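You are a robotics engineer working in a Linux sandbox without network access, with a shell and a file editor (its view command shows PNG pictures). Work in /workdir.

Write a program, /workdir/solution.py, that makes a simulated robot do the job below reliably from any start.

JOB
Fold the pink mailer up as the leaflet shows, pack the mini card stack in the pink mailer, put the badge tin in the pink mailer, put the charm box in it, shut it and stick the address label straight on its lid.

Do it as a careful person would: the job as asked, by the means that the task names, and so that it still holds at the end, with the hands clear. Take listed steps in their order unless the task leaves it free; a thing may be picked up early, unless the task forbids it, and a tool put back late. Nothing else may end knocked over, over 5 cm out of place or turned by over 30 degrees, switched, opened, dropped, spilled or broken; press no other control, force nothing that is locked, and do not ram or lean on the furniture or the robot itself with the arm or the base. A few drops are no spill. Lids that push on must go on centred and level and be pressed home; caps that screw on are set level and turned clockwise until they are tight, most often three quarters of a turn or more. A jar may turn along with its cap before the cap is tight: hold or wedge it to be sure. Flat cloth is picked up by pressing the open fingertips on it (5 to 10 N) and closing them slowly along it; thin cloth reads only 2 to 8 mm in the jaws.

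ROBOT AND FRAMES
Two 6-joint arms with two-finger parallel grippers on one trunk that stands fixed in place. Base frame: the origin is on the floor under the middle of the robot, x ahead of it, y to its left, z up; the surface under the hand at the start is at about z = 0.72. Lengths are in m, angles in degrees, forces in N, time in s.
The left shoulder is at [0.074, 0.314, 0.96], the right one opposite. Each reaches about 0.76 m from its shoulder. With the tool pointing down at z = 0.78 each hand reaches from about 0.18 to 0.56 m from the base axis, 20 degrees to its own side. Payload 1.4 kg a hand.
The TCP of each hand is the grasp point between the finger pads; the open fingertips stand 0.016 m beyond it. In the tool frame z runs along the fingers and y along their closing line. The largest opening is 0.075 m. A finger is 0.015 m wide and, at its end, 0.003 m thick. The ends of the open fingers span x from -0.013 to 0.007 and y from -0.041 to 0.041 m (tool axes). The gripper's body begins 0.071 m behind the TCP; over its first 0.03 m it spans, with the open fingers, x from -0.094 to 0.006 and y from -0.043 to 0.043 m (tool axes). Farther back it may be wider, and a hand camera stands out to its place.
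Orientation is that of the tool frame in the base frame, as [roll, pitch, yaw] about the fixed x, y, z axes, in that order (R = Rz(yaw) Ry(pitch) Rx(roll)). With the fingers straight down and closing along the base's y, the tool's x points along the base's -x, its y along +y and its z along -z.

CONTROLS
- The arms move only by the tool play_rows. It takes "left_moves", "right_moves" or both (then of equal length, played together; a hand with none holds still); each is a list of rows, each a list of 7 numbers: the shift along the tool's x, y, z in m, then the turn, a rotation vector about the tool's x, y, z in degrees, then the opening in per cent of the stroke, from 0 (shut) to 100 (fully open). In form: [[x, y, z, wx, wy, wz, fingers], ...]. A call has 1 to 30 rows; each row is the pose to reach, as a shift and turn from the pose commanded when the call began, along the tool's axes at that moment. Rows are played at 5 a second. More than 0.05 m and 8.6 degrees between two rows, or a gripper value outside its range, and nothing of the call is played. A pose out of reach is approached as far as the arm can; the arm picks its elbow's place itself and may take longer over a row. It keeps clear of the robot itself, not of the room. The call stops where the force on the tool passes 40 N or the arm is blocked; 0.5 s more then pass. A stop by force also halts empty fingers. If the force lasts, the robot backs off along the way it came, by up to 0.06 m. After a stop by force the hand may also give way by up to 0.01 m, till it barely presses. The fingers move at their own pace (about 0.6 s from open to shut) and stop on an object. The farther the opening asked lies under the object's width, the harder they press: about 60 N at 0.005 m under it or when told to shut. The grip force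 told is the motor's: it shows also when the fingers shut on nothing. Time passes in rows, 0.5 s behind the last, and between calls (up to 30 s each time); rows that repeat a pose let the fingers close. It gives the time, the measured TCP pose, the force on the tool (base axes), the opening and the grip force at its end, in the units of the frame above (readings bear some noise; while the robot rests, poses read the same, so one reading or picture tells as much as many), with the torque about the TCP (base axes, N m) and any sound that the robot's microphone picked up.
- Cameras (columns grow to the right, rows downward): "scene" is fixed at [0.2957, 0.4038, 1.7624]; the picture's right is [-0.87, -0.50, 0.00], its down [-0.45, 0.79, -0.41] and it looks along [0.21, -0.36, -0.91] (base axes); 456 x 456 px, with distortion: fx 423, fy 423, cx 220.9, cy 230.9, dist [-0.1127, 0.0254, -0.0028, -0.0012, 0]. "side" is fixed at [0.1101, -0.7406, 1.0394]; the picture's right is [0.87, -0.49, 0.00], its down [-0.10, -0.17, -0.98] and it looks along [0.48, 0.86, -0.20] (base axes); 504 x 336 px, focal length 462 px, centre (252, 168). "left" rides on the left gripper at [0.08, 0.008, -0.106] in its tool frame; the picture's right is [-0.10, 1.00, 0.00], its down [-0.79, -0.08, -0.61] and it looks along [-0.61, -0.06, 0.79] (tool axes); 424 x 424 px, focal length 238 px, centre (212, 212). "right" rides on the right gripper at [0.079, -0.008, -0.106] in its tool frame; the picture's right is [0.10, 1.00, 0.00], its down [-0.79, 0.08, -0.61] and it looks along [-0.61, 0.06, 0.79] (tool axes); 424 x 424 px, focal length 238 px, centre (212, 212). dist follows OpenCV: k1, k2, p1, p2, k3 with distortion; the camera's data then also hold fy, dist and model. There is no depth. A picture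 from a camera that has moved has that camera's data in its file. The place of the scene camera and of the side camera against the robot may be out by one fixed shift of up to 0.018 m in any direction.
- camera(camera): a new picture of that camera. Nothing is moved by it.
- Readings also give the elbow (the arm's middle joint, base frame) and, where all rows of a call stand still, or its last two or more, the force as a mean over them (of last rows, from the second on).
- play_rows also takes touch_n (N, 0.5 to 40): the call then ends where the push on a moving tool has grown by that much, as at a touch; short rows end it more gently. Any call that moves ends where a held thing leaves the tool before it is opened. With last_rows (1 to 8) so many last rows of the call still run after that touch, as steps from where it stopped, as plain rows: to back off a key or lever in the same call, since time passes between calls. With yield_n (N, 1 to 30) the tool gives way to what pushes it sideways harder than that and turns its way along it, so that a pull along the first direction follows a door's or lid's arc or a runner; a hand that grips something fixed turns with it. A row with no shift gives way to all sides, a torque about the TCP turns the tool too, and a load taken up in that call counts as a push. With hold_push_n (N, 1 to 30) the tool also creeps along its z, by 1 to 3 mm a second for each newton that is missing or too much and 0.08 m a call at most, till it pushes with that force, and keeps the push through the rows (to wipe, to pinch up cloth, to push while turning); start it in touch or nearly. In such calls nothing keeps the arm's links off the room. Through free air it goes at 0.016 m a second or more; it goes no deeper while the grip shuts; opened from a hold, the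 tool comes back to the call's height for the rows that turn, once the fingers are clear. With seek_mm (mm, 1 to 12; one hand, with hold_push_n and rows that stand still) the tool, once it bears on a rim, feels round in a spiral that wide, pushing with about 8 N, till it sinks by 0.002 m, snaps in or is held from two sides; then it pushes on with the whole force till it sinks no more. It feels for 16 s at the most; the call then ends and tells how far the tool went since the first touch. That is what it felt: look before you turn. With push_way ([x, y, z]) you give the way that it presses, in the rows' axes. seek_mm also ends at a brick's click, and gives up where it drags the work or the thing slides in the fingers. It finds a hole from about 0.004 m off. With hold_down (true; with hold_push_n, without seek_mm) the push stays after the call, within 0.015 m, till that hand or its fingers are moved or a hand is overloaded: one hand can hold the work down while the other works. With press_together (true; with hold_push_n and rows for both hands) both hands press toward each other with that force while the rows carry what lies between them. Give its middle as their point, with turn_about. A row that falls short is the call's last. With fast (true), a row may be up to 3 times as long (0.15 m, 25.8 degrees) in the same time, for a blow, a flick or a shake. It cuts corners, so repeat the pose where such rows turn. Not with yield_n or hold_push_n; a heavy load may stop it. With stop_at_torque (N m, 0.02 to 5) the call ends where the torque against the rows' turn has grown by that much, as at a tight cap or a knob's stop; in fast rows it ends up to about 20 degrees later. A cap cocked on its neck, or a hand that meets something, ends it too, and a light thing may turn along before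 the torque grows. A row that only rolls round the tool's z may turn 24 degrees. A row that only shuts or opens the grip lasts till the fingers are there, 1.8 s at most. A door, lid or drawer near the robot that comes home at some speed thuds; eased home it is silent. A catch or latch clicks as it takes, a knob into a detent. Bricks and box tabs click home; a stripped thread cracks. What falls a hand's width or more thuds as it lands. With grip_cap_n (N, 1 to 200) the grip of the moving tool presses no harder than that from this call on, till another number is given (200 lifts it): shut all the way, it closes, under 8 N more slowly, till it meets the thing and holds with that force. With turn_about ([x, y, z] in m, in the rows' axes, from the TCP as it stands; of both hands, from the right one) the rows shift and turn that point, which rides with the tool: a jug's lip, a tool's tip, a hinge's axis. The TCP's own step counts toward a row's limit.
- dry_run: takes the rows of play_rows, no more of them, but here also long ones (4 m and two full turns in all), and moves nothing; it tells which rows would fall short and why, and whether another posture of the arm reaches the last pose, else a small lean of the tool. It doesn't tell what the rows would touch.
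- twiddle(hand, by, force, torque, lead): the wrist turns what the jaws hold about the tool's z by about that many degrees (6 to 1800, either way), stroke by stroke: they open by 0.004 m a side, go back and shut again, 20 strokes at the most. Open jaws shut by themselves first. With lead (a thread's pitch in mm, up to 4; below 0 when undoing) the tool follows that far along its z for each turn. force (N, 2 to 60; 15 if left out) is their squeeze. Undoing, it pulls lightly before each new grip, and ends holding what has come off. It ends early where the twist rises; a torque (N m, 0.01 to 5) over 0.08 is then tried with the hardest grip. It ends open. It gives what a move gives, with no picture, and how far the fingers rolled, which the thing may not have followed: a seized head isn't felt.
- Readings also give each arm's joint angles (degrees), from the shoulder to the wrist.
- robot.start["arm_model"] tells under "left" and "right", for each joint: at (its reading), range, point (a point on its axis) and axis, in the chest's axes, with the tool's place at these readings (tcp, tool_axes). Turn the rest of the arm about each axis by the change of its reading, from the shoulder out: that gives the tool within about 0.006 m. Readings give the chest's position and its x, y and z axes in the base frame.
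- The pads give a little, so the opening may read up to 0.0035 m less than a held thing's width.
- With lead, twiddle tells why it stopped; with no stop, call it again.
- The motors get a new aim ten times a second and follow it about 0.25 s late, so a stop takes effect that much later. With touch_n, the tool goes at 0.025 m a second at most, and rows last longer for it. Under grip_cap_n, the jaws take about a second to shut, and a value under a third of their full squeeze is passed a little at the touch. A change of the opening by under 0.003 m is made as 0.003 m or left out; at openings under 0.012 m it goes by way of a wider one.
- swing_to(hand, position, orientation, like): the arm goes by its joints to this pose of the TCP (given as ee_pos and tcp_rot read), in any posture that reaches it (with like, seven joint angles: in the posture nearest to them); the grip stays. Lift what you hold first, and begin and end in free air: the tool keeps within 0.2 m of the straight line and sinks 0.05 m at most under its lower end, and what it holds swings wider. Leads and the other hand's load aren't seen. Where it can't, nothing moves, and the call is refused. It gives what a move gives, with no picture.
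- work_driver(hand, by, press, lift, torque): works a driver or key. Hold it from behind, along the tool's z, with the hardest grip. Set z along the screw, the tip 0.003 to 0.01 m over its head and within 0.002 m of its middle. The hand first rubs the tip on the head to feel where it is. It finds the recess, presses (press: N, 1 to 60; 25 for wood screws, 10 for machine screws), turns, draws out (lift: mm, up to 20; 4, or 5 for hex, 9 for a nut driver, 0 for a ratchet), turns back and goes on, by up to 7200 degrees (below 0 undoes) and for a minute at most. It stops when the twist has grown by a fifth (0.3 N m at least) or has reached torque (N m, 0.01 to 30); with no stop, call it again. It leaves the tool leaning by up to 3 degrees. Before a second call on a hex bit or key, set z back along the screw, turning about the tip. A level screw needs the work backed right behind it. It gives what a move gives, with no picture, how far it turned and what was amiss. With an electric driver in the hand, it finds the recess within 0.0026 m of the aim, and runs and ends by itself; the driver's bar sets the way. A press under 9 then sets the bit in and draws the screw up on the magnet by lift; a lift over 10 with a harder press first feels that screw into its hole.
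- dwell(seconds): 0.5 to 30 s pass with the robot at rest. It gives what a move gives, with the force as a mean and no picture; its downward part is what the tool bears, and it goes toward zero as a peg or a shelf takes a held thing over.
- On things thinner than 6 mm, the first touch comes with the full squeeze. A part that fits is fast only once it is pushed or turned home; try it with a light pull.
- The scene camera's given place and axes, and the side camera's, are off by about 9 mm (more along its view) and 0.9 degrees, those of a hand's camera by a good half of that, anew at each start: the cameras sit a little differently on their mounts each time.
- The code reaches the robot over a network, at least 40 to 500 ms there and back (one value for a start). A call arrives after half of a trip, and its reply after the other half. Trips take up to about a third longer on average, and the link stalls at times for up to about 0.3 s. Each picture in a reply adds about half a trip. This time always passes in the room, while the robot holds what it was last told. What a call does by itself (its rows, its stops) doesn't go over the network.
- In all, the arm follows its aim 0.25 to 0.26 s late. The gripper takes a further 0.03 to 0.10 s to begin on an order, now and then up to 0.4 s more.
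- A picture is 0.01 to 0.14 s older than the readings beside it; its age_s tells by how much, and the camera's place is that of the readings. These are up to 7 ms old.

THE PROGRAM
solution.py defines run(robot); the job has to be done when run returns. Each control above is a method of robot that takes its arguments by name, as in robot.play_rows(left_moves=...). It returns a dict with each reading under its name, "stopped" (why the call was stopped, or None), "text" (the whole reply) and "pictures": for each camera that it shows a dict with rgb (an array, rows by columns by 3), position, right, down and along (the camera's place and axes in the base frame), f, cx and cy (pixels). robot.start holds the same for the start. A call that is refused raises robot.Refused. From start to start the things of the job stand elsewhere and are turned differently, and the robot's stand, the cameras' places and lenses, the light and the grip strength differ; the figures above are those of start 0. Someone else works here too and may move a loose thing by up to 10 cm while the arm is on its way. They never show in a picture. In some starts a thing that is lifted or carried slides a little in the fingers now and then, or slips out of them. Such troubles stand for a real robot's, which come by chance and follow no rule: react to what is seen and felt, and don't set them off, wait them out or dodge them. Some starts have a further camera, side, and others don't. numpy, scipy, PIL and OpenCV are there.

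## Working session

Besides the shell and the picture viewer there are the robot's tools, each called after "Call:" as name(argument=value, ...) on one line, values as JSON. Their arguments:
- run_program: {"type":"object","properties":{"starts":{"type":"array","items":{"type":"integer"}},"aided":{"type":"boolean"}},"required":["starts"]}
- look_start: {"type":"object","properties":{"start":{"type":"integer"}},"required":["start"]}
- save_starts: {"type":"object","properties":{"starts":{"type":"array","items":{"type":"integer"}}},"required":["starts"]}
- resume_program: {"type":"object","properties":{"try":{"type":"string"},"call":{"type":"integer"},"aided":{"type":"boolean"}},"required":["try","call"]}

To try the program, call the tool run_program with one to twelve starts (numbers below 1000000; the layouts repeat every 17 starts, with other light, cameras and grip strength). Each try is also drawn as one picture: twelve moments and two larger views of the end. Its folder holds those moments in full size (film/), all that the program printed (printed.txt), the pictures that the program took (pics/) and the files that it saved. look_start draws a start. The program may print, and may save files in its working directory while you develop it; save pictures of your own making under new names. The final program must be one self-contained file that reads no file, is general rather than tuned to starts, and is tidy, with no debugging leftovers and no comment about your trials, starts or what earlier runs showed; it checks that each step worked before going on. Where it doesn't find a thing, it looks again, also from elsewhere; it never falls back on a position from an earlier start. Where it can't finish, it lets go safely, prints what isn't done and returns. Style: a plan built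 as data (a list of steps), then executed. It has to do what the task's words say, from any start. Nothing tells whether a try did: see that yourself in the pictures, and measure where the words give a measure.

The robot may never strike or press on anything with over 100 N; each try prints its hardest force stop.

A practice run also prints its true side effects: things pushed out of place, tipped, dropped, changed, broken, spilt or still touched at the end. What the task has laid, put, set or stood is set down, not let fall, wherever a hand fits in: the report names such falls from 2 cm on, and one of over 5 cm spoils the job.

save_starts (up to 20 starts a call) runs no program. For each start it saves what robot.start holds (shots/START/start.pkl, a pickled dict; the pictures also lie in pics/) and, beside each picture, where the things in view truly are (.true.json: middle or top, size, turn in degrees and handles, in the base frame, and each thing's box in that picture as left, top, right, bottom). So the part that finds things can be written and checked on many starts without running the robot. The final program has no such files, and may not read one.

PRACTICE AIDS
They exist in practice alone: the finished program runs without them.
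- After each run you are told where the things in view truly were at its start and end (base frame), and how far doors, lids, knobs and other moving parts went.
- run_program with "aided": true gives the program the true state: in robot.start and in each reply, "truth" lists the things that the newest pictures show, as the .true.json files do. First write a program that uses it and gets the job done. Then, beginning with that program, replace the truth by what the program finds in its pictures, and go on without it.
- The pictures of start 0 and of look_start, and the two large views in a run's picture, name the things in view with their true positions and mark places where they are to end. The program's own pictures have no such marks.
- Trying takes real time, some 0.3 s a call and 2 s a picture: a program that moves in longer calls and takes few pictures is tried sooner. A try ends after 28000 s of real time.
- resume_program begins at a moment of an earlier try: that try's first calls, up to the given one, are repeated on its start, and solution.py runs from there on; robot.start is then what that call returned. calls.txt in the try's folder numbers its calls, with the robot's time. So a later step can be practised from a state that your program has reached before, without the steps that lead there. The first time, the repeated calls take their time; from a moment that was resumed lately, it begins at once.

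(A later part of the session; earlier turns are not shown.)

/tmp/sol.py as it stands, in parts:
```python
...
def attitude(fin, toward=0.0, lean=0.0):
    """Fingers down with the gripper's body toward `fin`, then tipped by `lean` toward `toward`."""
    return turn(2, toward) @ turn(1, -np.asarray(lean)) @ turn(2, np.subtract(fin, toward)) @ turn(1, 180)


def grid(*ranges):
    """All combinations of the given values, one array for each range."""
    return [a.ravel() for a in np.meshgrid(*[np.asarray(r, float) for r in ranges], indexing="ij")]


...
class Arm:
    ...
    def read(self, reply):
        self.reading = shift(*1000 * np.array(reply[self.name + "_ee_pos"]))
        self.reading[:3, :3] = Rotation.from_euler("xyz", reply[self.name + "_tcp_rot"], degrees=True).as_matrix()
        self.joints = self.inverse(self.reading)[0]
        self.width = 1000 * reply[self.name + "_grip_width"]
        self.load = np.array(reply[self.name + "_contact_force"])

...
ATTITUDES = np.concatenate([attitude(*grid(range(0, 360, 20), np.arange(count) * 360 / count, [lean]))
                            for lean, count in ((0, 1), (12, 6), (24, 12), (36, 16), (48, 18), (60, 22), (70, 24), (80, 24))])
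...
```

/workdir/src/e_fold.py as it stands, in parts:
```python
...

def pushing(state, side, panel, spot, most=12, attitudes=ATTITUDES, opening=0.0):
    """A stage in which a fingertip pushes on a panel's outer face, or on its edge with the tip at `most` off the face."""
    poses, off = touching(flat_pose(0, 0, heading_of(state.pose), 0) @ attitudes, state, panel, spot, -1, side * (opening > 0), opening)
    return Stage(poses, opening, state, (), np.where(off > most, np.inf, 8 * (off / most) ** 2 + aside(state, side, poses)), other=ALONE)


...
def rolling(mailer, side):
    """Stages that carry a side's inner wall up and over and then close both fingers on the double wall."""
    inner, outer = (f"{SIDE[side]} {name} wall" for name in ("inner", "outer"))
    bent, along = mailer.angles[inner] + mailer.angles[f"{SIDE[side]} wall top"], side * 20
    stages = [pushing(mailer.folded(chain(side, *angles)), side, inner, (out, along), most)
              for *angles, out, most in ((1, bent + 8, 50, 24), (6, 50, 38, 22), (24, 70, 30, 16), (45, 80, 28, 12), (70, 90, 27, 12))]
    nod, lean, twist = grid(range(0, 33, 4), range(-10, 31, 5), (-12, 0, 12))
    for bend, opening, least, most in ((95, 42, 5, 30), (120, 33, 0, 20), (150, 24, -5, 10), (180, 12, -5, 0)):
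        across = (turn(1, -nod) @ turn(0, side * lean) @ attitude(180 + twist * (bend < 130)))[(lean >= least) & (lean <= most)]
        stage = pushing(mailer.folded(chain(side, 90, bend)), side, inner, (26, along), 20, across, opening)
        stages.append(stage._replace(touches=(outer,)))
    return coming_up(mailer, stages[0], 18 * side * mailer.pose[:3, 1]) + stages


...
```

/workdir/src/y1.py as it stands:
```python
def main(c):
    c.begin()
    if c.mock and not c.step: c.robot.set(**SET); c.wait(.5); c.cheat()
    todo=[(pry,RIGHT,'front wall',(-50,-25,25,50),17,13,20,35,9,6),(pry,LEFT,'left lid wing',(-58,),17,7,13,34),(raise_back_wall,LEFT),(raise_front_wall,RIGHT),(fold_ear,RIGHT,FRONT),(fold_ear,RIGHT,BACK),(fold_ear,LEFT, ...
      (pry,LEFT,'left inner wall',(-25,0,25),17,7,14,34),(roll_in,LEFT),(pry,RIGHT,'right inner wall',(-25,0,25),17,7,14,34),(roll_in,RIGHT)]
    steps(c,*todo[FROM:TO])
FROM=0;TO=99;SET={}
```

```bash
cd /workdir && cat dev/f3.py dev/f4.py dev/plan.py dev/m.sh dev/mk2.py; sed -n 1,270p dev/sim.py
```

```text
from plan import *
G=load('x_dev.py'); globals().update({k:v for k,v in G.items() if k!='__name__'})
c=Cell(R(6))
def why(c,side,stages):
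    for j,st in enumerate(stages):
        q,room=c.arms[side].solve(st.poses); k=(room>1)
        if not k.any(): print('    ',j,'unreachable',room.max().round(1)); continue
        M=c.margins(side,q[k],pick(st,k)); w=np.min(list(M.values()),0); i=w.argmax(); print('    ',j,'reach',k.sum(),'free',(w>-12).sum(),{n:round(v[i]) for n,v in M.items() if v[i]<0},np.flatnonzero(k)[i],q[k][i].round())
if __name__=='__main__':
  for end in(FRONT,BACK):
    c.mailer=Mailer(flat_pose(380,-60,5),{'left front ear':22,'left back ear':22})
    why(c,LEFT,[s._replace(other=ALONE) for s in paging(c.mailer,LEFT,end,132)])
from f3 import *
c.mailer=Mailer(flat_pose(390,-40,8),ang(fw=82,bw=82,l=5,llw=15,lfe=85,lbe=85,rfe=85,rbe=85,lwt=10,liw=10,rwt=10,riw=10))
for s in(LEFT,RIGHT): why(c,s,rolling(c.mailer,s))
"""planner-only harness: G, cell = setup(layout)"""
import sys,os,pickle,time; sys.path.insert(0,os.path.dirname(__file__))
import numpy as np
from mk2 import source
def load(*files):
    G={'__name__':'sol'}; open('/tmp/sol.py','w').write(source(files)); exec(compile(source(files),'/tmp/sol.py','exec'),G); return G
class R:
    def __init__(s,l): s.start=pickle.load(open(f'/workdir/shots/{l}/start.pkl','rb'))
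def fmap(G,f,xs=(330,360,390,420,450),ys=(50,0,-50,-100,-150,-200),azs=(-25,-10,5,20,35),angles={}):
    c=G['Cell'](R(6)); print('      '+' | '.join(f'az {a:<{3*len(ys)-4}}' for a in azs)); print('      '+' | '.join(' '.join('%2d'%(abs(y)//10) for y in ys) for a in azs))
    for x in xs:
        o=[]
        for az in azs:
            row=[]
            for y in ys:
                c.mailer=G['Mailer'](G['flat_pose'](x,y,az),angles)
                try: row.append('%2d'%min(99,f(c)))
                except G['Trouble']: row.append(' .')
            o.append(' '.join(row))
        print(f'x {x} '+' | '.join(o))
def room(c,side,stages): return min(c.arms[side].solve(s.poses)[1] for s in stages)
#!/bin/bash
cd /workdir; python3 dev/loc2.py "$@" 2>&1 | grep -v '^  File\|^    [a-z~^]\|^ *[~^]\|^Traceback' | sed 's/ 721.4\]/]/; s/ 0\.0 / /' | cut -c1-${W:-230}
import sys,os
d=os.path.dirname(os.path.abspath(__file__))+'/../src/'
def source(extra): return '\n\n'.join(open(d+f).read() for f in sorted(x for x in os.listdir(d) if x[0]<'x' and x.endswith('.py'))+list(extra))
if __name__=='__main__': open(d+'../solution.py','w').write(source(sys.argv[1:]))
"""Local stand-in for the robot: my own rough model, for trying paths before the real simulator."""
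import numpy as np, mujoco as mj, pickle, json, glob, cv2, sys, os, copy
from scipy.spatial.transform import Rotation as Rot
from scipy.spatial import ConvexHull
HERE=os.path.dirname(os.path.abspath(__file__))
exec(open(HERE+'/lib0.py').read().split('class Bot')[0]); exec(open(HERE+'/kin.py').read())
KP=np.array([80,80,80,20,20,20.]); KV=np.array([5,5,5,1.5,1.5,1.5]); DEAD=np.array([.27,.68,.42,.4,.5,.4])
STIFF=float(os.environ.get('STIFF',1)); SOLREF=float(os.environ.get('SOLREF',.005)); HEAVY=float(os.environ.get('HEAVY',8)); T=0.0029; H=('left','right'); DT=0.002
f=lambda v:' '.join('%.6g'%x for x in np.ravel(v))
def quat(R): return f(np.roll(Rot.from_matrix(R).as_quat(),1))
def truth_of(s):
    D={}
    for p in glob.glob(f'{HERE}/../shots/{s}/pics/*.true.json'):
        d=json.load(open(p))
        for t in (d if isinstance(d,list) else d.get('things',d)): D[t['name']]=t
    return D
def rect(a0,a1,w): return [(a0,-w),(a1,-w),(a1,w),(a0,w)]
# name: parent, hinge place in parent (u,v), turn of u axis, outline (u out from hinge, v along it) in mm, hinge length
def panels():
    P={'base':(None,(0,0),0,rect(-51.5,51.5,88.2),0)}
    P['front wall']=('base',(-51.5,0),180,rect(0,62.5,84.9),170)
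    P['back wall']=('base',(51.5,0),0,rect(0,63.3,84.9),170)
    P['lid']=('back wall',(63.3,0),0,rect(0,99.8,77.3),154)
    P['tuck flap']=('lid',(99.8,0),0,[(0,-72.5),(38.5,-72.5),(50.5,-67.5),(55.5,-55.5),(55.5,55.5),(50.5,67.5),(38.5,72.5),(0,72.5)],148)
    for n,s in(('left',1),('right',-1)):
        ear=[(0,3.3),(43,3.3),(47,7),(47,44.8),(21.2,59.7),(0,59.7)]
        P[n+' front ear']=('front wall',(0,-s*84.9),-s*90,[(u,s*v) for u,v in ear],58)
        P[n+' back ear']=('back wall',(0,s*84.9),s*90,[(u,-s*v) for u,v in ear],58)
        P[n+' outer wall']=('base',(0,s*88.25),s*90,rect(0,63,53),103)
        P[n+' wall top']=(n+' outer wall',(63,0),0,rect(0,7,49),100)
        P[n+' inner wall']=(n+' wall top',(7,0),0,[(0,-49),(60.4,-46),(60.4,46),(0,49)],96)
        P[n+' lid wing']=('lid',(0,s*77.3),s*90,[(u,-s*v) for u,v in[(0,.8),(12,5.4),(24,11.2),(38,23.6),(53.4,43.6),(53.4,73.3),(0,92.5)]],93)
    return P
PAN=panels()
def finger(sg):
    a=[(x,sg*y,0.016-h) for h,x,y in[(0,-.005,0),(0,.007,0),(0,-.005,.003),(0,.007,.003),(.041,-.031,0),(.041,-.031,.006),(.041,.007,0),(.041,.007,.0145)]]
    b=[(x,sg*y,0.016-h) for h,x,y in[(.041,-.031,0),(.041,-.031,.006),(.041,.007,0),(.041,.007,.0145),(.06,-.084,0),(.06,-.084,.005),(.07,-.094,0),(.07,-.094,.006),(.07,.007,0),(.07,.007,.022)]]
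    return a,b
def hands_model(ch,h):
    """Capsules (link index, a, b, radius) in the model's reference posture."""
    p=ch.pt; t=lambda *v: ch.tcp+ch.R0@A(*v); up=np.cross(ch.ax[2],p[3]-p[2]); up/=np.linalg.norm(up); up*=np.sign(up[2]); cy=.008 if h=='left' else -.008
    return [(1,p[1],p[2],.036),(2,p[2]+0.03*up,p[3],.033),(3,p[3]-.012*ch.ax[3],p[3]+.012*ch.ax[3],.033),(3,p[4]-.012*ch.ax[4],p[4]+.01*ch.ax[4],.031),(4,t(-.044,0,-.2),t(-.044,0,-.15),.03),(5,t(-.044,0,-.15),t(-.044,0,-.105),.03),(5,t(-.02,cy,-.125),t(.07,cy,-.112),.005),(5,t(.08,cy,-.106),t(.088,cy,-.115),.014)]
sh=lambda n:n[0]+n.split('_',1)[1] if '_f1' in n or '_f-' in n or '_cap' in n or 'rail' in n else ''.join(w[0] for w in n.split('_')) if '_' in n else n
class Refused(Exception): pass
class Sim:
    Refused=Refused
    def __init__(s,layout=6,pose=None,err=0,seed=0,mu_table=0.6,mu_card=0.4,mu_finger=1.0,items=True):
        s.S0=S=pickle.load(open(f'{HERE}/../shots/{layout}/start.pkl','rb')); s.T0=TR=truth_of(layout); s.rng=np.random.default_rng(seed)
        s.ch={h:Chain(S['arm_model'][h],np.array(S['chest position'])) for h in H}
        m=TR['pink mailer']; x,y,az=pose or (m['centre'][0],m['centre'][1],m['yaw']+90)
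        meshes=[]; s.col={}
        def mesh(n,v): meshes.append(f'<mesh name="{n}" vertex="{f(v)}"/>'); return n
< truncated lines 138-169 >
...".04" contype="2" conaffinity="7" friction="{mu_card}" rgba="{c} 1"/></body>'
        ex=''.join(f'<exclude body1="{a}" body2="{b}"/>' for a,b in[('back_wall','left_lid_wing'),('back_wall','right_lid_wing'),('left_outer_wall','left_inner_wall'),('right_outer_wall','right_inner_wall')])
        xml=f'''<mujoco><option timestep="{DT}" integrator="implicitfast" cone="elliptic" impratio="20"><flag multiccd="enable"/></option>
        <default><geom solref="{SOLREF} 1" solimp=".99 .999 .0003" condim="3"/>
        <default class="card"><geom density="{110*HEAVY}" contype="2" conaffinity="7" friction="{mu_card}" rgba=".88 .6 .7 1"/></default>
        <default class="room"><geom contype="1" conaffinity="6" friction="{mu_table}"/></default>
        <default class="arm"><geom contype="4" conaffinity="3" friction="{mu_finger} .005" condim="4" mass="0" rgba=".15 .15 .16 1"/></default></default>
        <worldbody>{room}{body('base')}{arms}</worldbody><asset>{''.join(meshes)}</asset><contact>{ex}</contact><equality>{eq}</equality><actuator>{act}</actuator></mujoco>'''
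        s.m=M=mj.MjModel.from_xml_string(xml); s.d=D=mj.MjData(M)
        for n in PAN: M.body_invweight0[M.body(n.replace(' ','_')).id]*=STIFF
        s.hn=[n for n in PAN if n!='base']; s.hq=np.array([M.joint(n.replace(' ','_')).qposadr[0] for n in s.hn]); s.rest=np.zeros(len(s.hn))
        s.qa={h:np.array([M.joint(f'{h}{i}').qposadr[0] for i in range(6)]) for h in H}
        s.off={h:s.rng.normal(size=6)*err*A(.3,.4,.6,1.2,1.2,1.5) for h in H}
        s.aim={h:s.ch[h].at.copy() for h in H}; s.flt={h:s.aim[h].copy() for h in H}; s.cmd={h:s.ch[h].fk(s.aim[h]) for h in H}; s.g={h:100. for h in H}; s.gf=dict(s.g); s.cap={h:60 for h in H}
        for h in H:
            D.qpos[s.qa[h]]=np.radians(s.off[h])
            for sg in(1,-1): D.joint(f'{h}_f{sg}').qpos=.0375
        s.latched=set(); s.hits={}; s.n=0; s.film=[]; s.filming=0; s.near={}; s.verbose=True; s.polys=None
        s.cams={c:{k:v for k,v in S['pictures'][c].items() if k!='rgb'} for c in('scene','side') if c in S['pictures']}
        s.step(0.1); s.start=s.reply(); s.start['arm_model']=S['arm_model']; s.start['pictures']={h:s.cam(h,False) for h in H}; s.render=True
    # state
    def snap(s): return pickle.dumps(({k:getattr(s,k) for k in('rest','aim','flt','cmd','g','gf','cap','latched','n')},s.d.qpos.copy(),s.d.qvel.copy(),s.d.time))
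    def load(s,b):
        k,q,v,t=pickle.loads(b); s.__dict__.update(k); s.d.qpos[:]=q; s.d.qvel[:]=v; s.d.time=t; s.m.qpos_spring[s.hq]=np.radians(s.rest); mj.mj_forward(s.m,s.d); s.step(.02); s.start=s.reply(); s.start['arm_model']=s.S0['arm_model']
    def set(s,**a):
        for n,v in a.items():
            i=[''.join(w[0] for w in x.split()) for x in s.hn].index(n); s.rest[i]=v; s.d.qpos[s.hq[i]]=np.radians(v)
        s.m.qpos_spring[s.hq]=np.radians(s.rest); mj.mj_forward(s.m,s.d)
    def q(s,h): return np.degrees(s.d.qpos[s.qa[h]])+s.ch[h].at-s.off[h]
    def ang(s): return dict(zip(s.hn,np.degrees(s.d.qpos[s.hq])))
    def step(s,t):
        M,D=s.m,s.d
        for _ in range(int(round(t/.02))):
            for k,h in enumerate(H):
                s.flt[h]+=(s.aim[h]-s.flt[h])*.12; D.ctrl[6*k:6*k+6]=np.radians(s.flt[h]-s.ch[h].at+s.off[h])
                s.gf[h]+=np.clip(s.g[h]-s.gf[h],-3.4 if s.gf[h]>20 else -1,3.4); D.ctrl[12+k]=s.gf[h]*.000375; M.actuator_forcerange[12+k,0]=-2*min(30,s.cap[h])
            th=np.degrees(D.qpos[s.hq]); r=s.rest
            r[:]=np.maximum(r,np.where(th>7,.5*(th-7),-99)); r+=np.maximum(0,np.where(th>7,.68*(th-7),-99)-r)*.02/11; r[:]=np.minimum(r,th+21)
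            for n in('left','right'):
                i=[s.hn.index(n+x) for x in(' outer wall',' wall top',' inner wall')]
                if n not in s.latched and abs(th[i[0]]-90)<8 and th[i].sum()>266: s.latched.add(n); s.sound='click'
                if n in s.latched: r[i]=90
            M.qpos_spring[s.hq]=np.radians(r); mj.mj_step(M,D,10)
            for g1,g2 in D.contact.geom[:D.ncon]:
                if M.geom_contype[g1]==4 or M.geom_contype[g2]==4:
                    a,b=(g1,g2) if M.geom_contype[g1]==4 else (g2,g1); s.hits[(M.geom(a).name,M.geom(b).name or 'mat')]=1
            if getattr(s,'log',None) and s.log[0]<D.time<s.log[1] and int(D.time/s.log[2]+1e-6)!=int((D.time-.02)/s.log[2]+1e-6):
                t=s.truth()[0]; print('  t%.1f'%D.time,(np.array(t['centre'])*1e3).round(0),round(t['yaw']+90),t['tilt'],' '.join(''.join(w[0] for w in n.split())+'=%.0f'%a for n,a in s.ang().items() if abs(a)>3),' '.join('%s:%s=%.0f'%(sh(a),sh(b),v) for (a,b),v in s.contacts().items()))
            if s.filming and int(D.time/s.filming+1e-6)!=int((D.time-.02)/s.filming+1e-6): s.film.append(s.view())
    def contacts(s,least=1):
        o={}; F=np.zeros(6)
        for i in range(s.d.ncon):
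            mj.mj_contactForce(s.m,s.d,i,F); k=tuple(s.m.geom(g).name for g in s.d.contact.geom[i]); o[k]=o.get(k,0)+F[0]
        return {k:round(v,1) for k,v in o.items() if v>least}
    def wrench(s,h):
        J=s.ch[h].fk(s.q(h),True)[2]; return -np.linalg.lstsq(J.T,s.d.actuator_force[6*H.index(h):][:6],rcond=1e-3)[0]
    def clearance(s):
        M=s.m; G={h:[i for i in range(M.ngeom) if M.geom(i).name.startswith(h) and M.geom_contype[i]==4] for h in H}; best=(1,'','')
        pairs=[(a,b) for a in G['left'] for b in G['right']]+[(a,M.geom('beam').id) for h in H for a in G[h] if 'cap0' not in M.geom(a).name]
        for a,b in pairs:
            if np.linalg.norm(s.d.geom_xpos[a]-s.d.geom_xpos[b])-M.geom_rbound[a]-M.geom_rbound[b]>.06: continue
            d=mj.mj_geomDistance(M,s.d,a,b,.1,None)
            if 0!=d<best[0]: best=(round(d,3),M.geom(a).name,M.geom(b).name)
        return best
    def truth(s):
        D=s.d; o=[]
        for n,k in[('pink mailer','base')]+[(n,n) for n in s.items]:
            b=D.body(k); R=b.xmat.reshape(3,3); o.append({'name':n,'centre':b.xpos.round(4).tolist(),'yaw':round(np.degrees(np.arctan2(R[1,0],R[0,0]))-(90 if k=='base' else 0),1),'tilt':round(np.degrees(np.arccos(min(1,R[2,2]))),1),'size':s.T0[n]['size']})
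        for n,a in s.ang().items():
            b=D.body(n.replace(' ','_')); o.append({'name':'pink mailer '+n,'now':round(a,1),'pivot':b.xpos.round(4).tolist(),'axis':(-b.xmat.reshape(3,3)[:,1]).round(3).tolist(),'centre':b.xipos.round(4).tolist()})
        if 'address label' in s.T0: o.append(s.T0['address label'])
        return o
    def reply(s,stopped=None):
        r={'stopped':stopped,'text':'','time_s':round(s.d.time,1),'pictures':{},'truth':s.truth(),'chest position':s.S0['chest position'],'chest axes':s.S0['chest axes']}
        for k,h in enumerate(H):
            q=s.q(h); p,R=s.ch[h].fk(q); w=s.wrench(h)+s.rng.normal(size=6)*A(.5,.5,.5,.02,.02,.02)
            r.update({h+'_ee_pos':p.round(4).tolist(),h+'_tcp_rot':np.round(rpy_of(R),1).tolist(),h+'_contact_force':w[:3].round(1).tolist(),h+'_wrist_torque':w[3:].round(2).tolist(),h+'_grip_width':round(2*s.d.joint(h+'_f1').qpos[0],4),h+'_finger_force':round(abs(s.d.actuator_force[12+k])/2,1),h+'_joint angles':np.insert(q,2,0).round(1).tolist()})
        if s.__dict__.pop('sound',None): r['sound']='a click'
        return r
    def done(s,stopped=None):
        s.n+=1; return s.reply(stopped)
    def note(s,*a):
        if s.verbose: print('   [sim #%d]'%(s.n+1),*a)
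    def check(s):
        c=s.clearance()
        if c[0]<s.near.get('d',1): s.near={'d':c[0],'who':c[1:],'call':s.n+1}
    def play_rows(s,left_moves=None,right_moves=None,fast=False,grip_cap_n=None,touch_n=None):
        rows={h:np.array(v,float) for h,v in zip(H,(left_moves,right_moves)) if v}; n=len(next(iter(rows.values()))); lim=3 if fast else 1
        for h,v in rows.items():
            w=np.vstack([np.zeros(7),v]); dr=[np.degrees((Rot.from_rotvec(np.radians(a[3:6])).inv()*Rot.from_rotvec(np.radians(b[3:6]))).magnitude()) for a,b in zip(w,w[1:])]
            if len(v)!=n or n>30 or np.linalg.norm(np.diff(w[:,:3],axis=0),axis=1).max()>.05*lim or max(dr)>8.6*lim or v[:,6].min()<0 or v[:,6].max()>100: raise Refused('bad rows')
            if grip_cap_n: s.cap[h]=min(60,grip_cap_n)
        s.step(.2); c0=dict(s.cmd); F0={h:s.wrench(h)[:3] for h in rows}; stopped=None; short=None
        for i in range(n):
            qs={}
            for h,v in rows.items():
                p=c0[h][0]+c0[h][1]@v[i,:3]; R=c0[h][1]@fromrv(v[i,3:6]); q,e=s.ch[h].ik(p,R,s.aim[h])
                if e>3e-3 and not short: short=f'{h} row {i+1} short {e:.3f} q {q.round(0)}'; s.note(short)
                qs[h]=(s.aim[h],q); s.cmd[h]=(p,R); s.g[h]=v[i,6]
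            for a in(.5,1):
                for h,(q0,q1) in qs.items(): s.aim[h]=q0+a*(q1-q0)
                s.step(.1)
                for h in rows:
                    if np.linalg.norm(s.wrench(h)[:3])>40 or touch_n and np.linalg.norm(s.wrench(h)[:3]-F0[h])>touch_n: stopped='force on '+h
                if stopped: break
            s.check()
            if stopped:
                s.note('row',i,{h:s.wrench(h).round(1).tolist() for h in H},s.contacts())
                for h in rows: s.aim[h]=s.q(h); s.cmd[h]=s.ch[h].fk(s.aim[h])
                break
        s.step(.5); r=s.done(stopped)
        if short: r['hand out of reach']=short
        return r
    def swing_to(s,hand,position,orientation,like=None):
        p,R=np.array(position),R_of(orientation); q,e=s.ch[hand].ik(p,R,s.aim[hand] if like is None else np.array(like)[[0,1,3,4,5,6]])
        if e>2e-3: q,e=s.ch[hand].ik(p,R)
        if e>2e-3: raise Refused(f'no way there {e:.3f} {q.round(0)}')
        q0=s.aim[hand]; n=int(np.abs(q-q0).max()/5)+5
        for i in range(1,n+1): s.aim[hand]=q0+(q-q0)*(1-np.cos(np.pi*i/n))/2; s.step(.1); s.check()
        s.cmd[hand]=(p,R); s.step(.5); return s.done()
    def dwell(s,seconds): s.step(seconds); return s.done()
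    def cam(s,c,true=True):
        if c not in H: return s.cams[c]
        sg=1 if c=='left' else -1; b=s.d.body(c+'_tool'); p,R=(b.xpos,b.xmat.reshape(3,3)) if true else s.ch[c].fk(s.q(c))
        z=A(-.607,-.06*sg,.792); z/=np.linalg.norm(z); x=A(-.1*sg,1,0); x-=z*(x@z); x/=np.linalg.norm(x)
        return dict(position=p+R@A(.0795,.008*sg,-.106),right=R@x,down=R@np.cross(z,x),along=R@z,f=238,cx=212,cy=212)
    def camera(s,camera):
        s.step(.2); r=s.done()
        if getattr(s,'render',False):
            size={'scene':(456,456),'side':(504,336)}.get(camera,(424,424)); c=dict(s.cam(camera)); c.update(f=2*c['f'],cx=2*c['cx'],cy=2*c['cy']); r['pictures'][camera]=dict(s.cam(camera,False),dist=None,fy=s.cam(camera)['f'],rgb=cv2.resize(s.draw(c,(2*size[0],2*size[1]),skip=camera+'_cap'),size,interpolation=cv2.INTER_AREA))
        else: r['pictures'][camera]=s.cam(camera,False)
        return r
    # drawing
    def shapes(s):
        M=s.m; s.polys=[]
        for i in range(M.ngeom):
            z=M.geom_size[i]; t=M.geom_type[i]; ring=lambda r,h,n=10:[(r*np.cos(a),r*np.sin(a),h) for a in np.arange(n)*2*np.pi/n]
            if t==6: v=np.array([(a,b,c) for a in(-1,1) for b in(-1,1) for c in(-1,1)])*z
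            elif t==5: v=np.array(ring(z[0],z[1],20)+ring(z[0],-z[1],20))
            elif t==3: v=np.array(ring(z[0],z[1]+z[0]*.3,8)+ring(z[0],-z[1]-z[0]*.3,8)+ring(z[0]*.5,z[1]+z[0],8)+ring(z[0]*.5,-z[1]-z[0],8))
            else: k=M.geom_dataid[i]; v=M.mesh_vert[M.mesh_vertadr[k]:][:M.mesh_vertnum[k]].astype(float)
            F=[]
            for e in np.unique(ConvexHull(v).equations.round(4),axis=0):
                w=v[np.abs(v@e[:3]+e[3])<1e-4]
                if len(w)<3: continue
                c=w-w.mean(0); a=c[0]/np.linalg.norm(c[0]); F.append((e[:3],w[np.argsort(np.arctan2(c@np.cross(e[:3],a),c@a))]))
            s.polys.append(F)
    def draw(s,c,size,skip='zzz',edges=False):
        if s.polys is None: s.shapes()
        W,Hh=size; im=np.full((Hh,W,3),90,'uint8'); zb=np.zeros((Hh,W),'float32'); C=np.array([c['right'],c['down'],c['along']],float); o=np.array(c['position'])
        for i,F in enumerate(s.polys):
            nm=s.m.geom(i).name
            if nm.startswith(skip) or(edges and(nm=='beam' or nm[-4:] in('cap0','cap1'))): continue
            R=s.d.geom_xmat[i].reshape(3,3); t=C@(s.d.geom_xpos[i]-o); CR=C@R; col=s.m.geom_rgba[i,:3]*255
            if edges and s.m.geom_contype[i]==4: col=A(90,120,170) if nm.startswith('left') else A(90,160,110)
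            for nrm,w in F:
                v=w@CR.T+t; n=CR@nrm; d=n@v[0]
                if d>=-1e-6 or v[:,2].max()<.02: continue
                if v[:,2].min()<.02:
                    u=[]
                    for a,b in zip(v,np.roll(v,-1,0)):
                        if a[2]>=.02: u.append(a)
                        if(a[2]<.02)!=(b[2]<.02): u.append(a+(b-a)*(.02-a[2])/(b[2]-a[2]))
                    v=np.array(u)
                uv=v[:,:2]/v[:,2:]*c['f']+(c['cx']-.5,c['cy']-.5); x0,y0=np.clip(np.floor(uv.min(0)),0,size).astype(int); x1,y1=np.clip(np.ceil(uv.max(0))+1,0,size).astype(int)
                if x1<=x0 or y1<=y0: continue
                mk=np.zeros((y1-y0,x1-x0),'uint8'); pts=np.round((uv-(x0,y0))*16).astype('int32'); cv2.fillConvexPoly(mk,pts,1,8,4)
                if edges: cv2.polylines(mk,[pts],True,2,1,8,4)
                iz=np.clip(((np.arange(x0,x1)-c['cx'])[None]*n[0]/c['f']+(np.arange(y0,y1)-c['cy'])[:,None]*n[1]/c['f']+n[2])/d,1/v[:,2].max(),1/v[:,2].min())
                k=(mk>0)&(iz>zb[y0:y1,x0:x1]); zb[y0:y1,x0:x1][k]=iz[k]; sh=(A(235,230,225) if col[0]>220 and col[1]<160 and abs(n@CR[:,np.ptp(np.vstack([x for _,x in F]),axis=0).argmin()])<.5 else col)*(.72+.28*((R@nrm)@A(-.35,-.3,.88)))
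                im[y0:y1,x0:x1][k]=sh; im[y0:y1,x0:x1][k&(mk==2)]=sh*(.5 if edges else .9)
        return im
    eye=(-150,35,.62); focus=(0,0,.06); vsize=(330,270)
    def view(s,eye=None,focus=None):
        az,el,dist=eye or s.eye; z=-(rot('z',az)@rot('y',-el))[:,0]; x=np.cross(z,A(0,0,1)); x/=np.linalg.norm(x); b=s.d.body('base').xpos
        t=A(b[0],b[1],.72)+(focus or s.focus); W,Hh=s.vsize
        im=s.draw(dict(position=t-dist*z,right=x,down=np.cross(z,x),along=z,f=W*1.5,cx=W/2,cy=Hh/2),s.vsize,edges=True)
        cv2.putText(im,'#%d %.1fs'%(s.n+1,s.d.time),(3,12),0,.4,(255,255,0)); return im
    def sheet(s,path,ims=None,cols=4,most=16):
        ims=ims or s.film
        if len(ims)>most: ims=[ims[int(round(i))] for i in np.linspace(0,len(ims)-1,most)]
        ims=list(ims)+[ims[0]*0]*(-len(ims)%cols); cv2.imwrite(path,np.vstack([np.hstack(ims[i:i+cols]) for i in range(0,len(ims),cols)])[...,::-1])
if __name__=='__main__':
    import time
    s=Sim(6); t=time.time(); s.dwell(2); print(time.time()-t, sum(s.m.body(n.replace(' ','_')).mass[0] for n in PAN))
    a=s.view((-150,50,.9)); s.set(fw=90,bw=90,rfe=90,rbe=90,lfe=80,lbe=70,row=90,rwt=90,riw=90,low=30,lwt=30,liw=30,rlw=90,llw=90,tf=100); s.step(.5); t=time.time()
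    s.sheet(HERE+'/../v/a.png',[a,s.view(),s.view((-90,10,.9)),s.view((180,85,.6))]); print(time.time()-t, {k:round(v) for k,v in s.ang().items()})
```

View /workdir/start0/pics/000_scene.png

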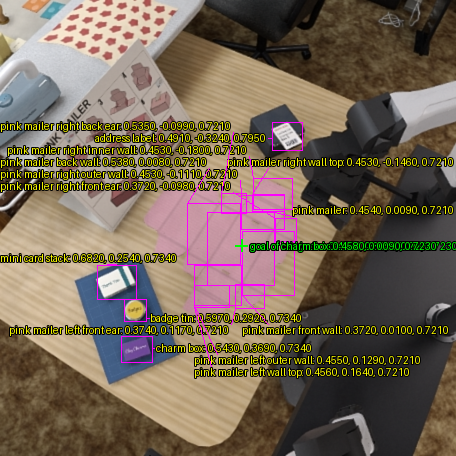

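```bash
cd /workdir && python3 - <<'E'
import re
s=open('src/e_fold.py').read()
s=s.replace('''def pushing(state, side, panel, spot, most=12, attitudes=ATTITUDES, opening=0.0):''','''def pushing(state, side, panel, spot, most=12, attitudes=ATTITUDES, opening=0.0, finger=0):''')
s=s.replace("state, panel, spot, -1, side * (opening > 0), opening)","state, panel, spot, -1, finger, opening)")
s=s.replace('''    nod, lean, twist = grid(range(0, 33, 4), range(-10, 31, 5), (-12, 0, 12))''','''    nod, lean, twist = grid(range(0, 53, 4), range(-10, 31, 5), (-12, 0, 12))''')
s=s.replace("attitude(180 + twist * (bend < 130))","attitude(twist * (bend < 130))")
s=s.replace("20, across, opening)","20, across, opening, -side)")
open('src/e_fold.py','w').write(s)
E
cd dev && python3 f4.py
```

```text
     0 reach 910 free 677 {} 1344 [ -6.  38. 118.  33.  30. -23.]
     1 reach 906 free 269 {} 627 [  6.  26. 144. -14.  62.   0.]
     2 reach 903 free 156 {} 1776 [ -6.  48. 127.  -2.  20. -14.]
     3 reach 905 free 321 {} 1776 [ -2.  44. 131. -14.  21.  -2.]
     4 reach 874 free 520 {} 529 [  22.   22.  125.   27.   54. -109.]
     5 reach 801 free 587 {} 10 [  44.   27.  109.   43.   90. -108.]
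     6 reach 748 free 498 {} 331 [ 48.  41.  87.  50. 114.  36.]
     7 reach 238 free 191 {} 123 [ 52.  59.  58.  80. 124.  60.]
     8 reach 210 free 147 {} 102 [ 50.  49.  77.  59. 121.  52.]
     9 reach 168 free 93 {} 72 [ 44.  30. 115.  15. 106.  48.]
     10 reach 84 free 48 {'mailer': -4} 36 [ 43.  31. 116.  13. 105.  48.]
     0 reach 813 free 617 {} 1355 [-20.  57.  89.  66.  23. -50.]
     1 reach 818 free 277 {} 361 [ -9.  39. 113.  23.  54. -36.]
     2 reach 837 free 146 {} 1380 [-14.  74.  68.  84.  29. -70.]
     3 reach 832 free 308 {} 1380 [-12.  69.  75.  79.  27. -66.]
     4 reach 834 free 497 {} 604 [ 3. 63. 65. 81. 68. 29.]
     5 reach 817 free 602 {} 56 [  24.   27.  108.   48.   78. -105.]
     6 reach 795 free 587 {} 404 [ 48.  36. 106.  34. 126. -22.]
     7 reach 252 free 188 {} 125 [ 44.  38.  97.  45. 128.  31.]
     8 reach 210 free 146 {} 79 [ 33.  27. 115.  21. 103.  24.]
     9 reach 168 free 96 {} 60 [ 28.  26. 121.  11.  92.  19.]
     10 reach 84 free 54 {'mailer': -4} 30 [ 27.  27. 122.   9.  92.  18.]
```

```bash
cd /workdir && time dev/m.sh 6 x_dev.py y1.py film=3 "G={'FROM':9,'TO':10,'SET':dict(fw=82,bw=80,l=10,llw=15,lfe=82,lbe=82,rfe=82,rbe=82,lwt=10,liw=10),'VERBOSE':2}" "pose=(.39,-.04,8)" mu_table=.9
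```

```text
>> roll_in 1
   thread left 0.6s room 29 effort 12 {'mailer': (-4, 9)} 80/-112/36 60/-120/24 40/-60/12 20/0/24 13/12/24 12/0/20 0/-0/20 0/0/24
   best right 0.4s room 49 effort 204 {'mailer': (-7, 12), 'other arm': (-12, 5)} 20/30/24
#8 t17 in tip[-20.1 226.4  16.7] err[-0.1 -0.3  0.6] F[-5.2  1.9  3.7] w0.0 lag [4. 0.] | [390.  -40. ] 8.0 fw=82 bw=80 l=10 lfe=82 lbe=82 lwt=10 liw=10 llw=15 rfe=82 rbe=82
#9 t18 roll tip[-20.8 209.5  15.1] err[-0.8  0.8 -1. ] F[ 5.7  3.3 -2.8] w-0.0 lag [4. 1.] | [390.  -40. ] 8.0 fw=82 bw=80 l=10 lfe=82 lbe=82 lwt=14 liw=14 llw=15 rfe=82 rbe=82
#10 t20 roll tip[-19.9 185.5  38.7] err[0.1 0.6 0. ] F[ 5.1  2.5 -3.6] w-0.0 lag [5. 1.] | [390.  -40. ] 8.0 fw=82 bw=80 l=10 lfe=82 lbe=82 low=11 lwt=21 liw=21 llw=15 rfe=82 rbe=82
#11 t21 roll tip[-19.  155.5  63.8] err[1.  1.6 0.3] F[-0.   1.3 -3.8] w-0.0 lag [5. 1.] | [390.  -40. ] 8.0 fw=82 bw=80 l=10 lfe=82 lbe=82 low=28 lwt=32 liw=28 llw=15 rfe=82 rbe=82
#12 t23 roll tip[-17.6 122.7  80. ] err[2.4 1.4 1.2] F[ 5.9 -1.9 -0.7] w-0.0 lag [3. 1.] | [390.  -40. ] 8.0 fw=82 bw=80 l=10 lfe=82 lbe=82 low=48 lwt=40 liw=34 llw=15 rfe=82 rbe=82
#13 t25 roll tip[-17.6  84.2  82.1] err[2.4 1.3 2.2] F[-1.6  6.1  3.1] w-0.0 lag [6. 1.] | [390.  -40. ] 8.0 fw=82 bw=80 l=10 lfe=84 lbe=84 low=68 lwt=48 liw=41 llw=15 rfe=82 rbe=82
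#14 t26 roll tip[-19.9  78.6  73.7] err[ 5.1 -0.3  3.8] F[-1.9  5.8  2. ] w42.0 lag [9. 2.] | [390.  -40. ] 8.0 fw=82 bw=80 l=10 lfe=87 lbe=86 low=78 lwt=53 liw=46 llw=15 rfe=82 rbe=82
#15 t27 roll tip[-20.4  75.6  70.3] err[ 3.1 -0.6 14.6] F[ 0.4 -3.4 12.5] w33.1 lag [21.  2.] | [390.  -40. ] 8.0 fw=82 bw=79 l=10 lfe=86 lbe=91 low=74 lwt=76 liw=31 llw=15 rfe=82 rbe=82
#16 t28 roll tip[-23.6  71.6  69.5] err[-3.6 -8.  24.3] F[-9.5  7.5 16.3] w24.1 lag [28.  2.] | [390.  -40. ] 8.0 fw=82 bw=80 l=10 lfe=87 lbe=108 low=79 lwt=77 liw=28 llw=15 rfe=82 rbe=82
#17 t29 roll tip[-23.7  67.8  69.3] err[ -3.7 -18.   30.8] F[-3.6 -2.3 17. ] w12.0 lag [32.  3.] | [390.1 -40. ] 8.0 fw=82 bw=85 l=5.0 lfe=89 lbe=129 low=87 lwt=76 liw=28 llw=15 rfe=82 rbe=82
#18 t31 pinch tip[-20.5  69.1  56.4] err[ -0.5 -16.7  17.9] F[-2.7 -2.1  6.8] w-0.0 lag [21.  3.] | [390.1 -40. ] 8.0 fw=82 bw=82 l=10 lfe=89 lbe=89 low=88 lwt=80 liw=63 llw=15 rfe=82 rbe=82
#19 t32 open tip[-19.8  58.4  56.8] err[  0.2 -27.4  18.3] F[-2.8 -1.9  4.5] w25.8 lag [29.  5.] | [390.1 -40. ] 8.0 fw=82 bw=82 l=10 lfe=89 lbe=89 low=88 lwt=75 liw=76 llw=15 rfe=82 rbe=82
#21 t36 done | [390.1 -40. ] 8.0 fw=82 bw=80 l=10 lfe=83 lbe=82 low=55 lwt=48 liw=45 llw=15 rfe=82 rbe=82
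near {'d': 0.029, 'who': ('left_cap7', 'beam'), 'call': 21} hits [('rrail', 'lid')]
real	0m4.744s
user	0m5.132s
sys	0m0.080s
```

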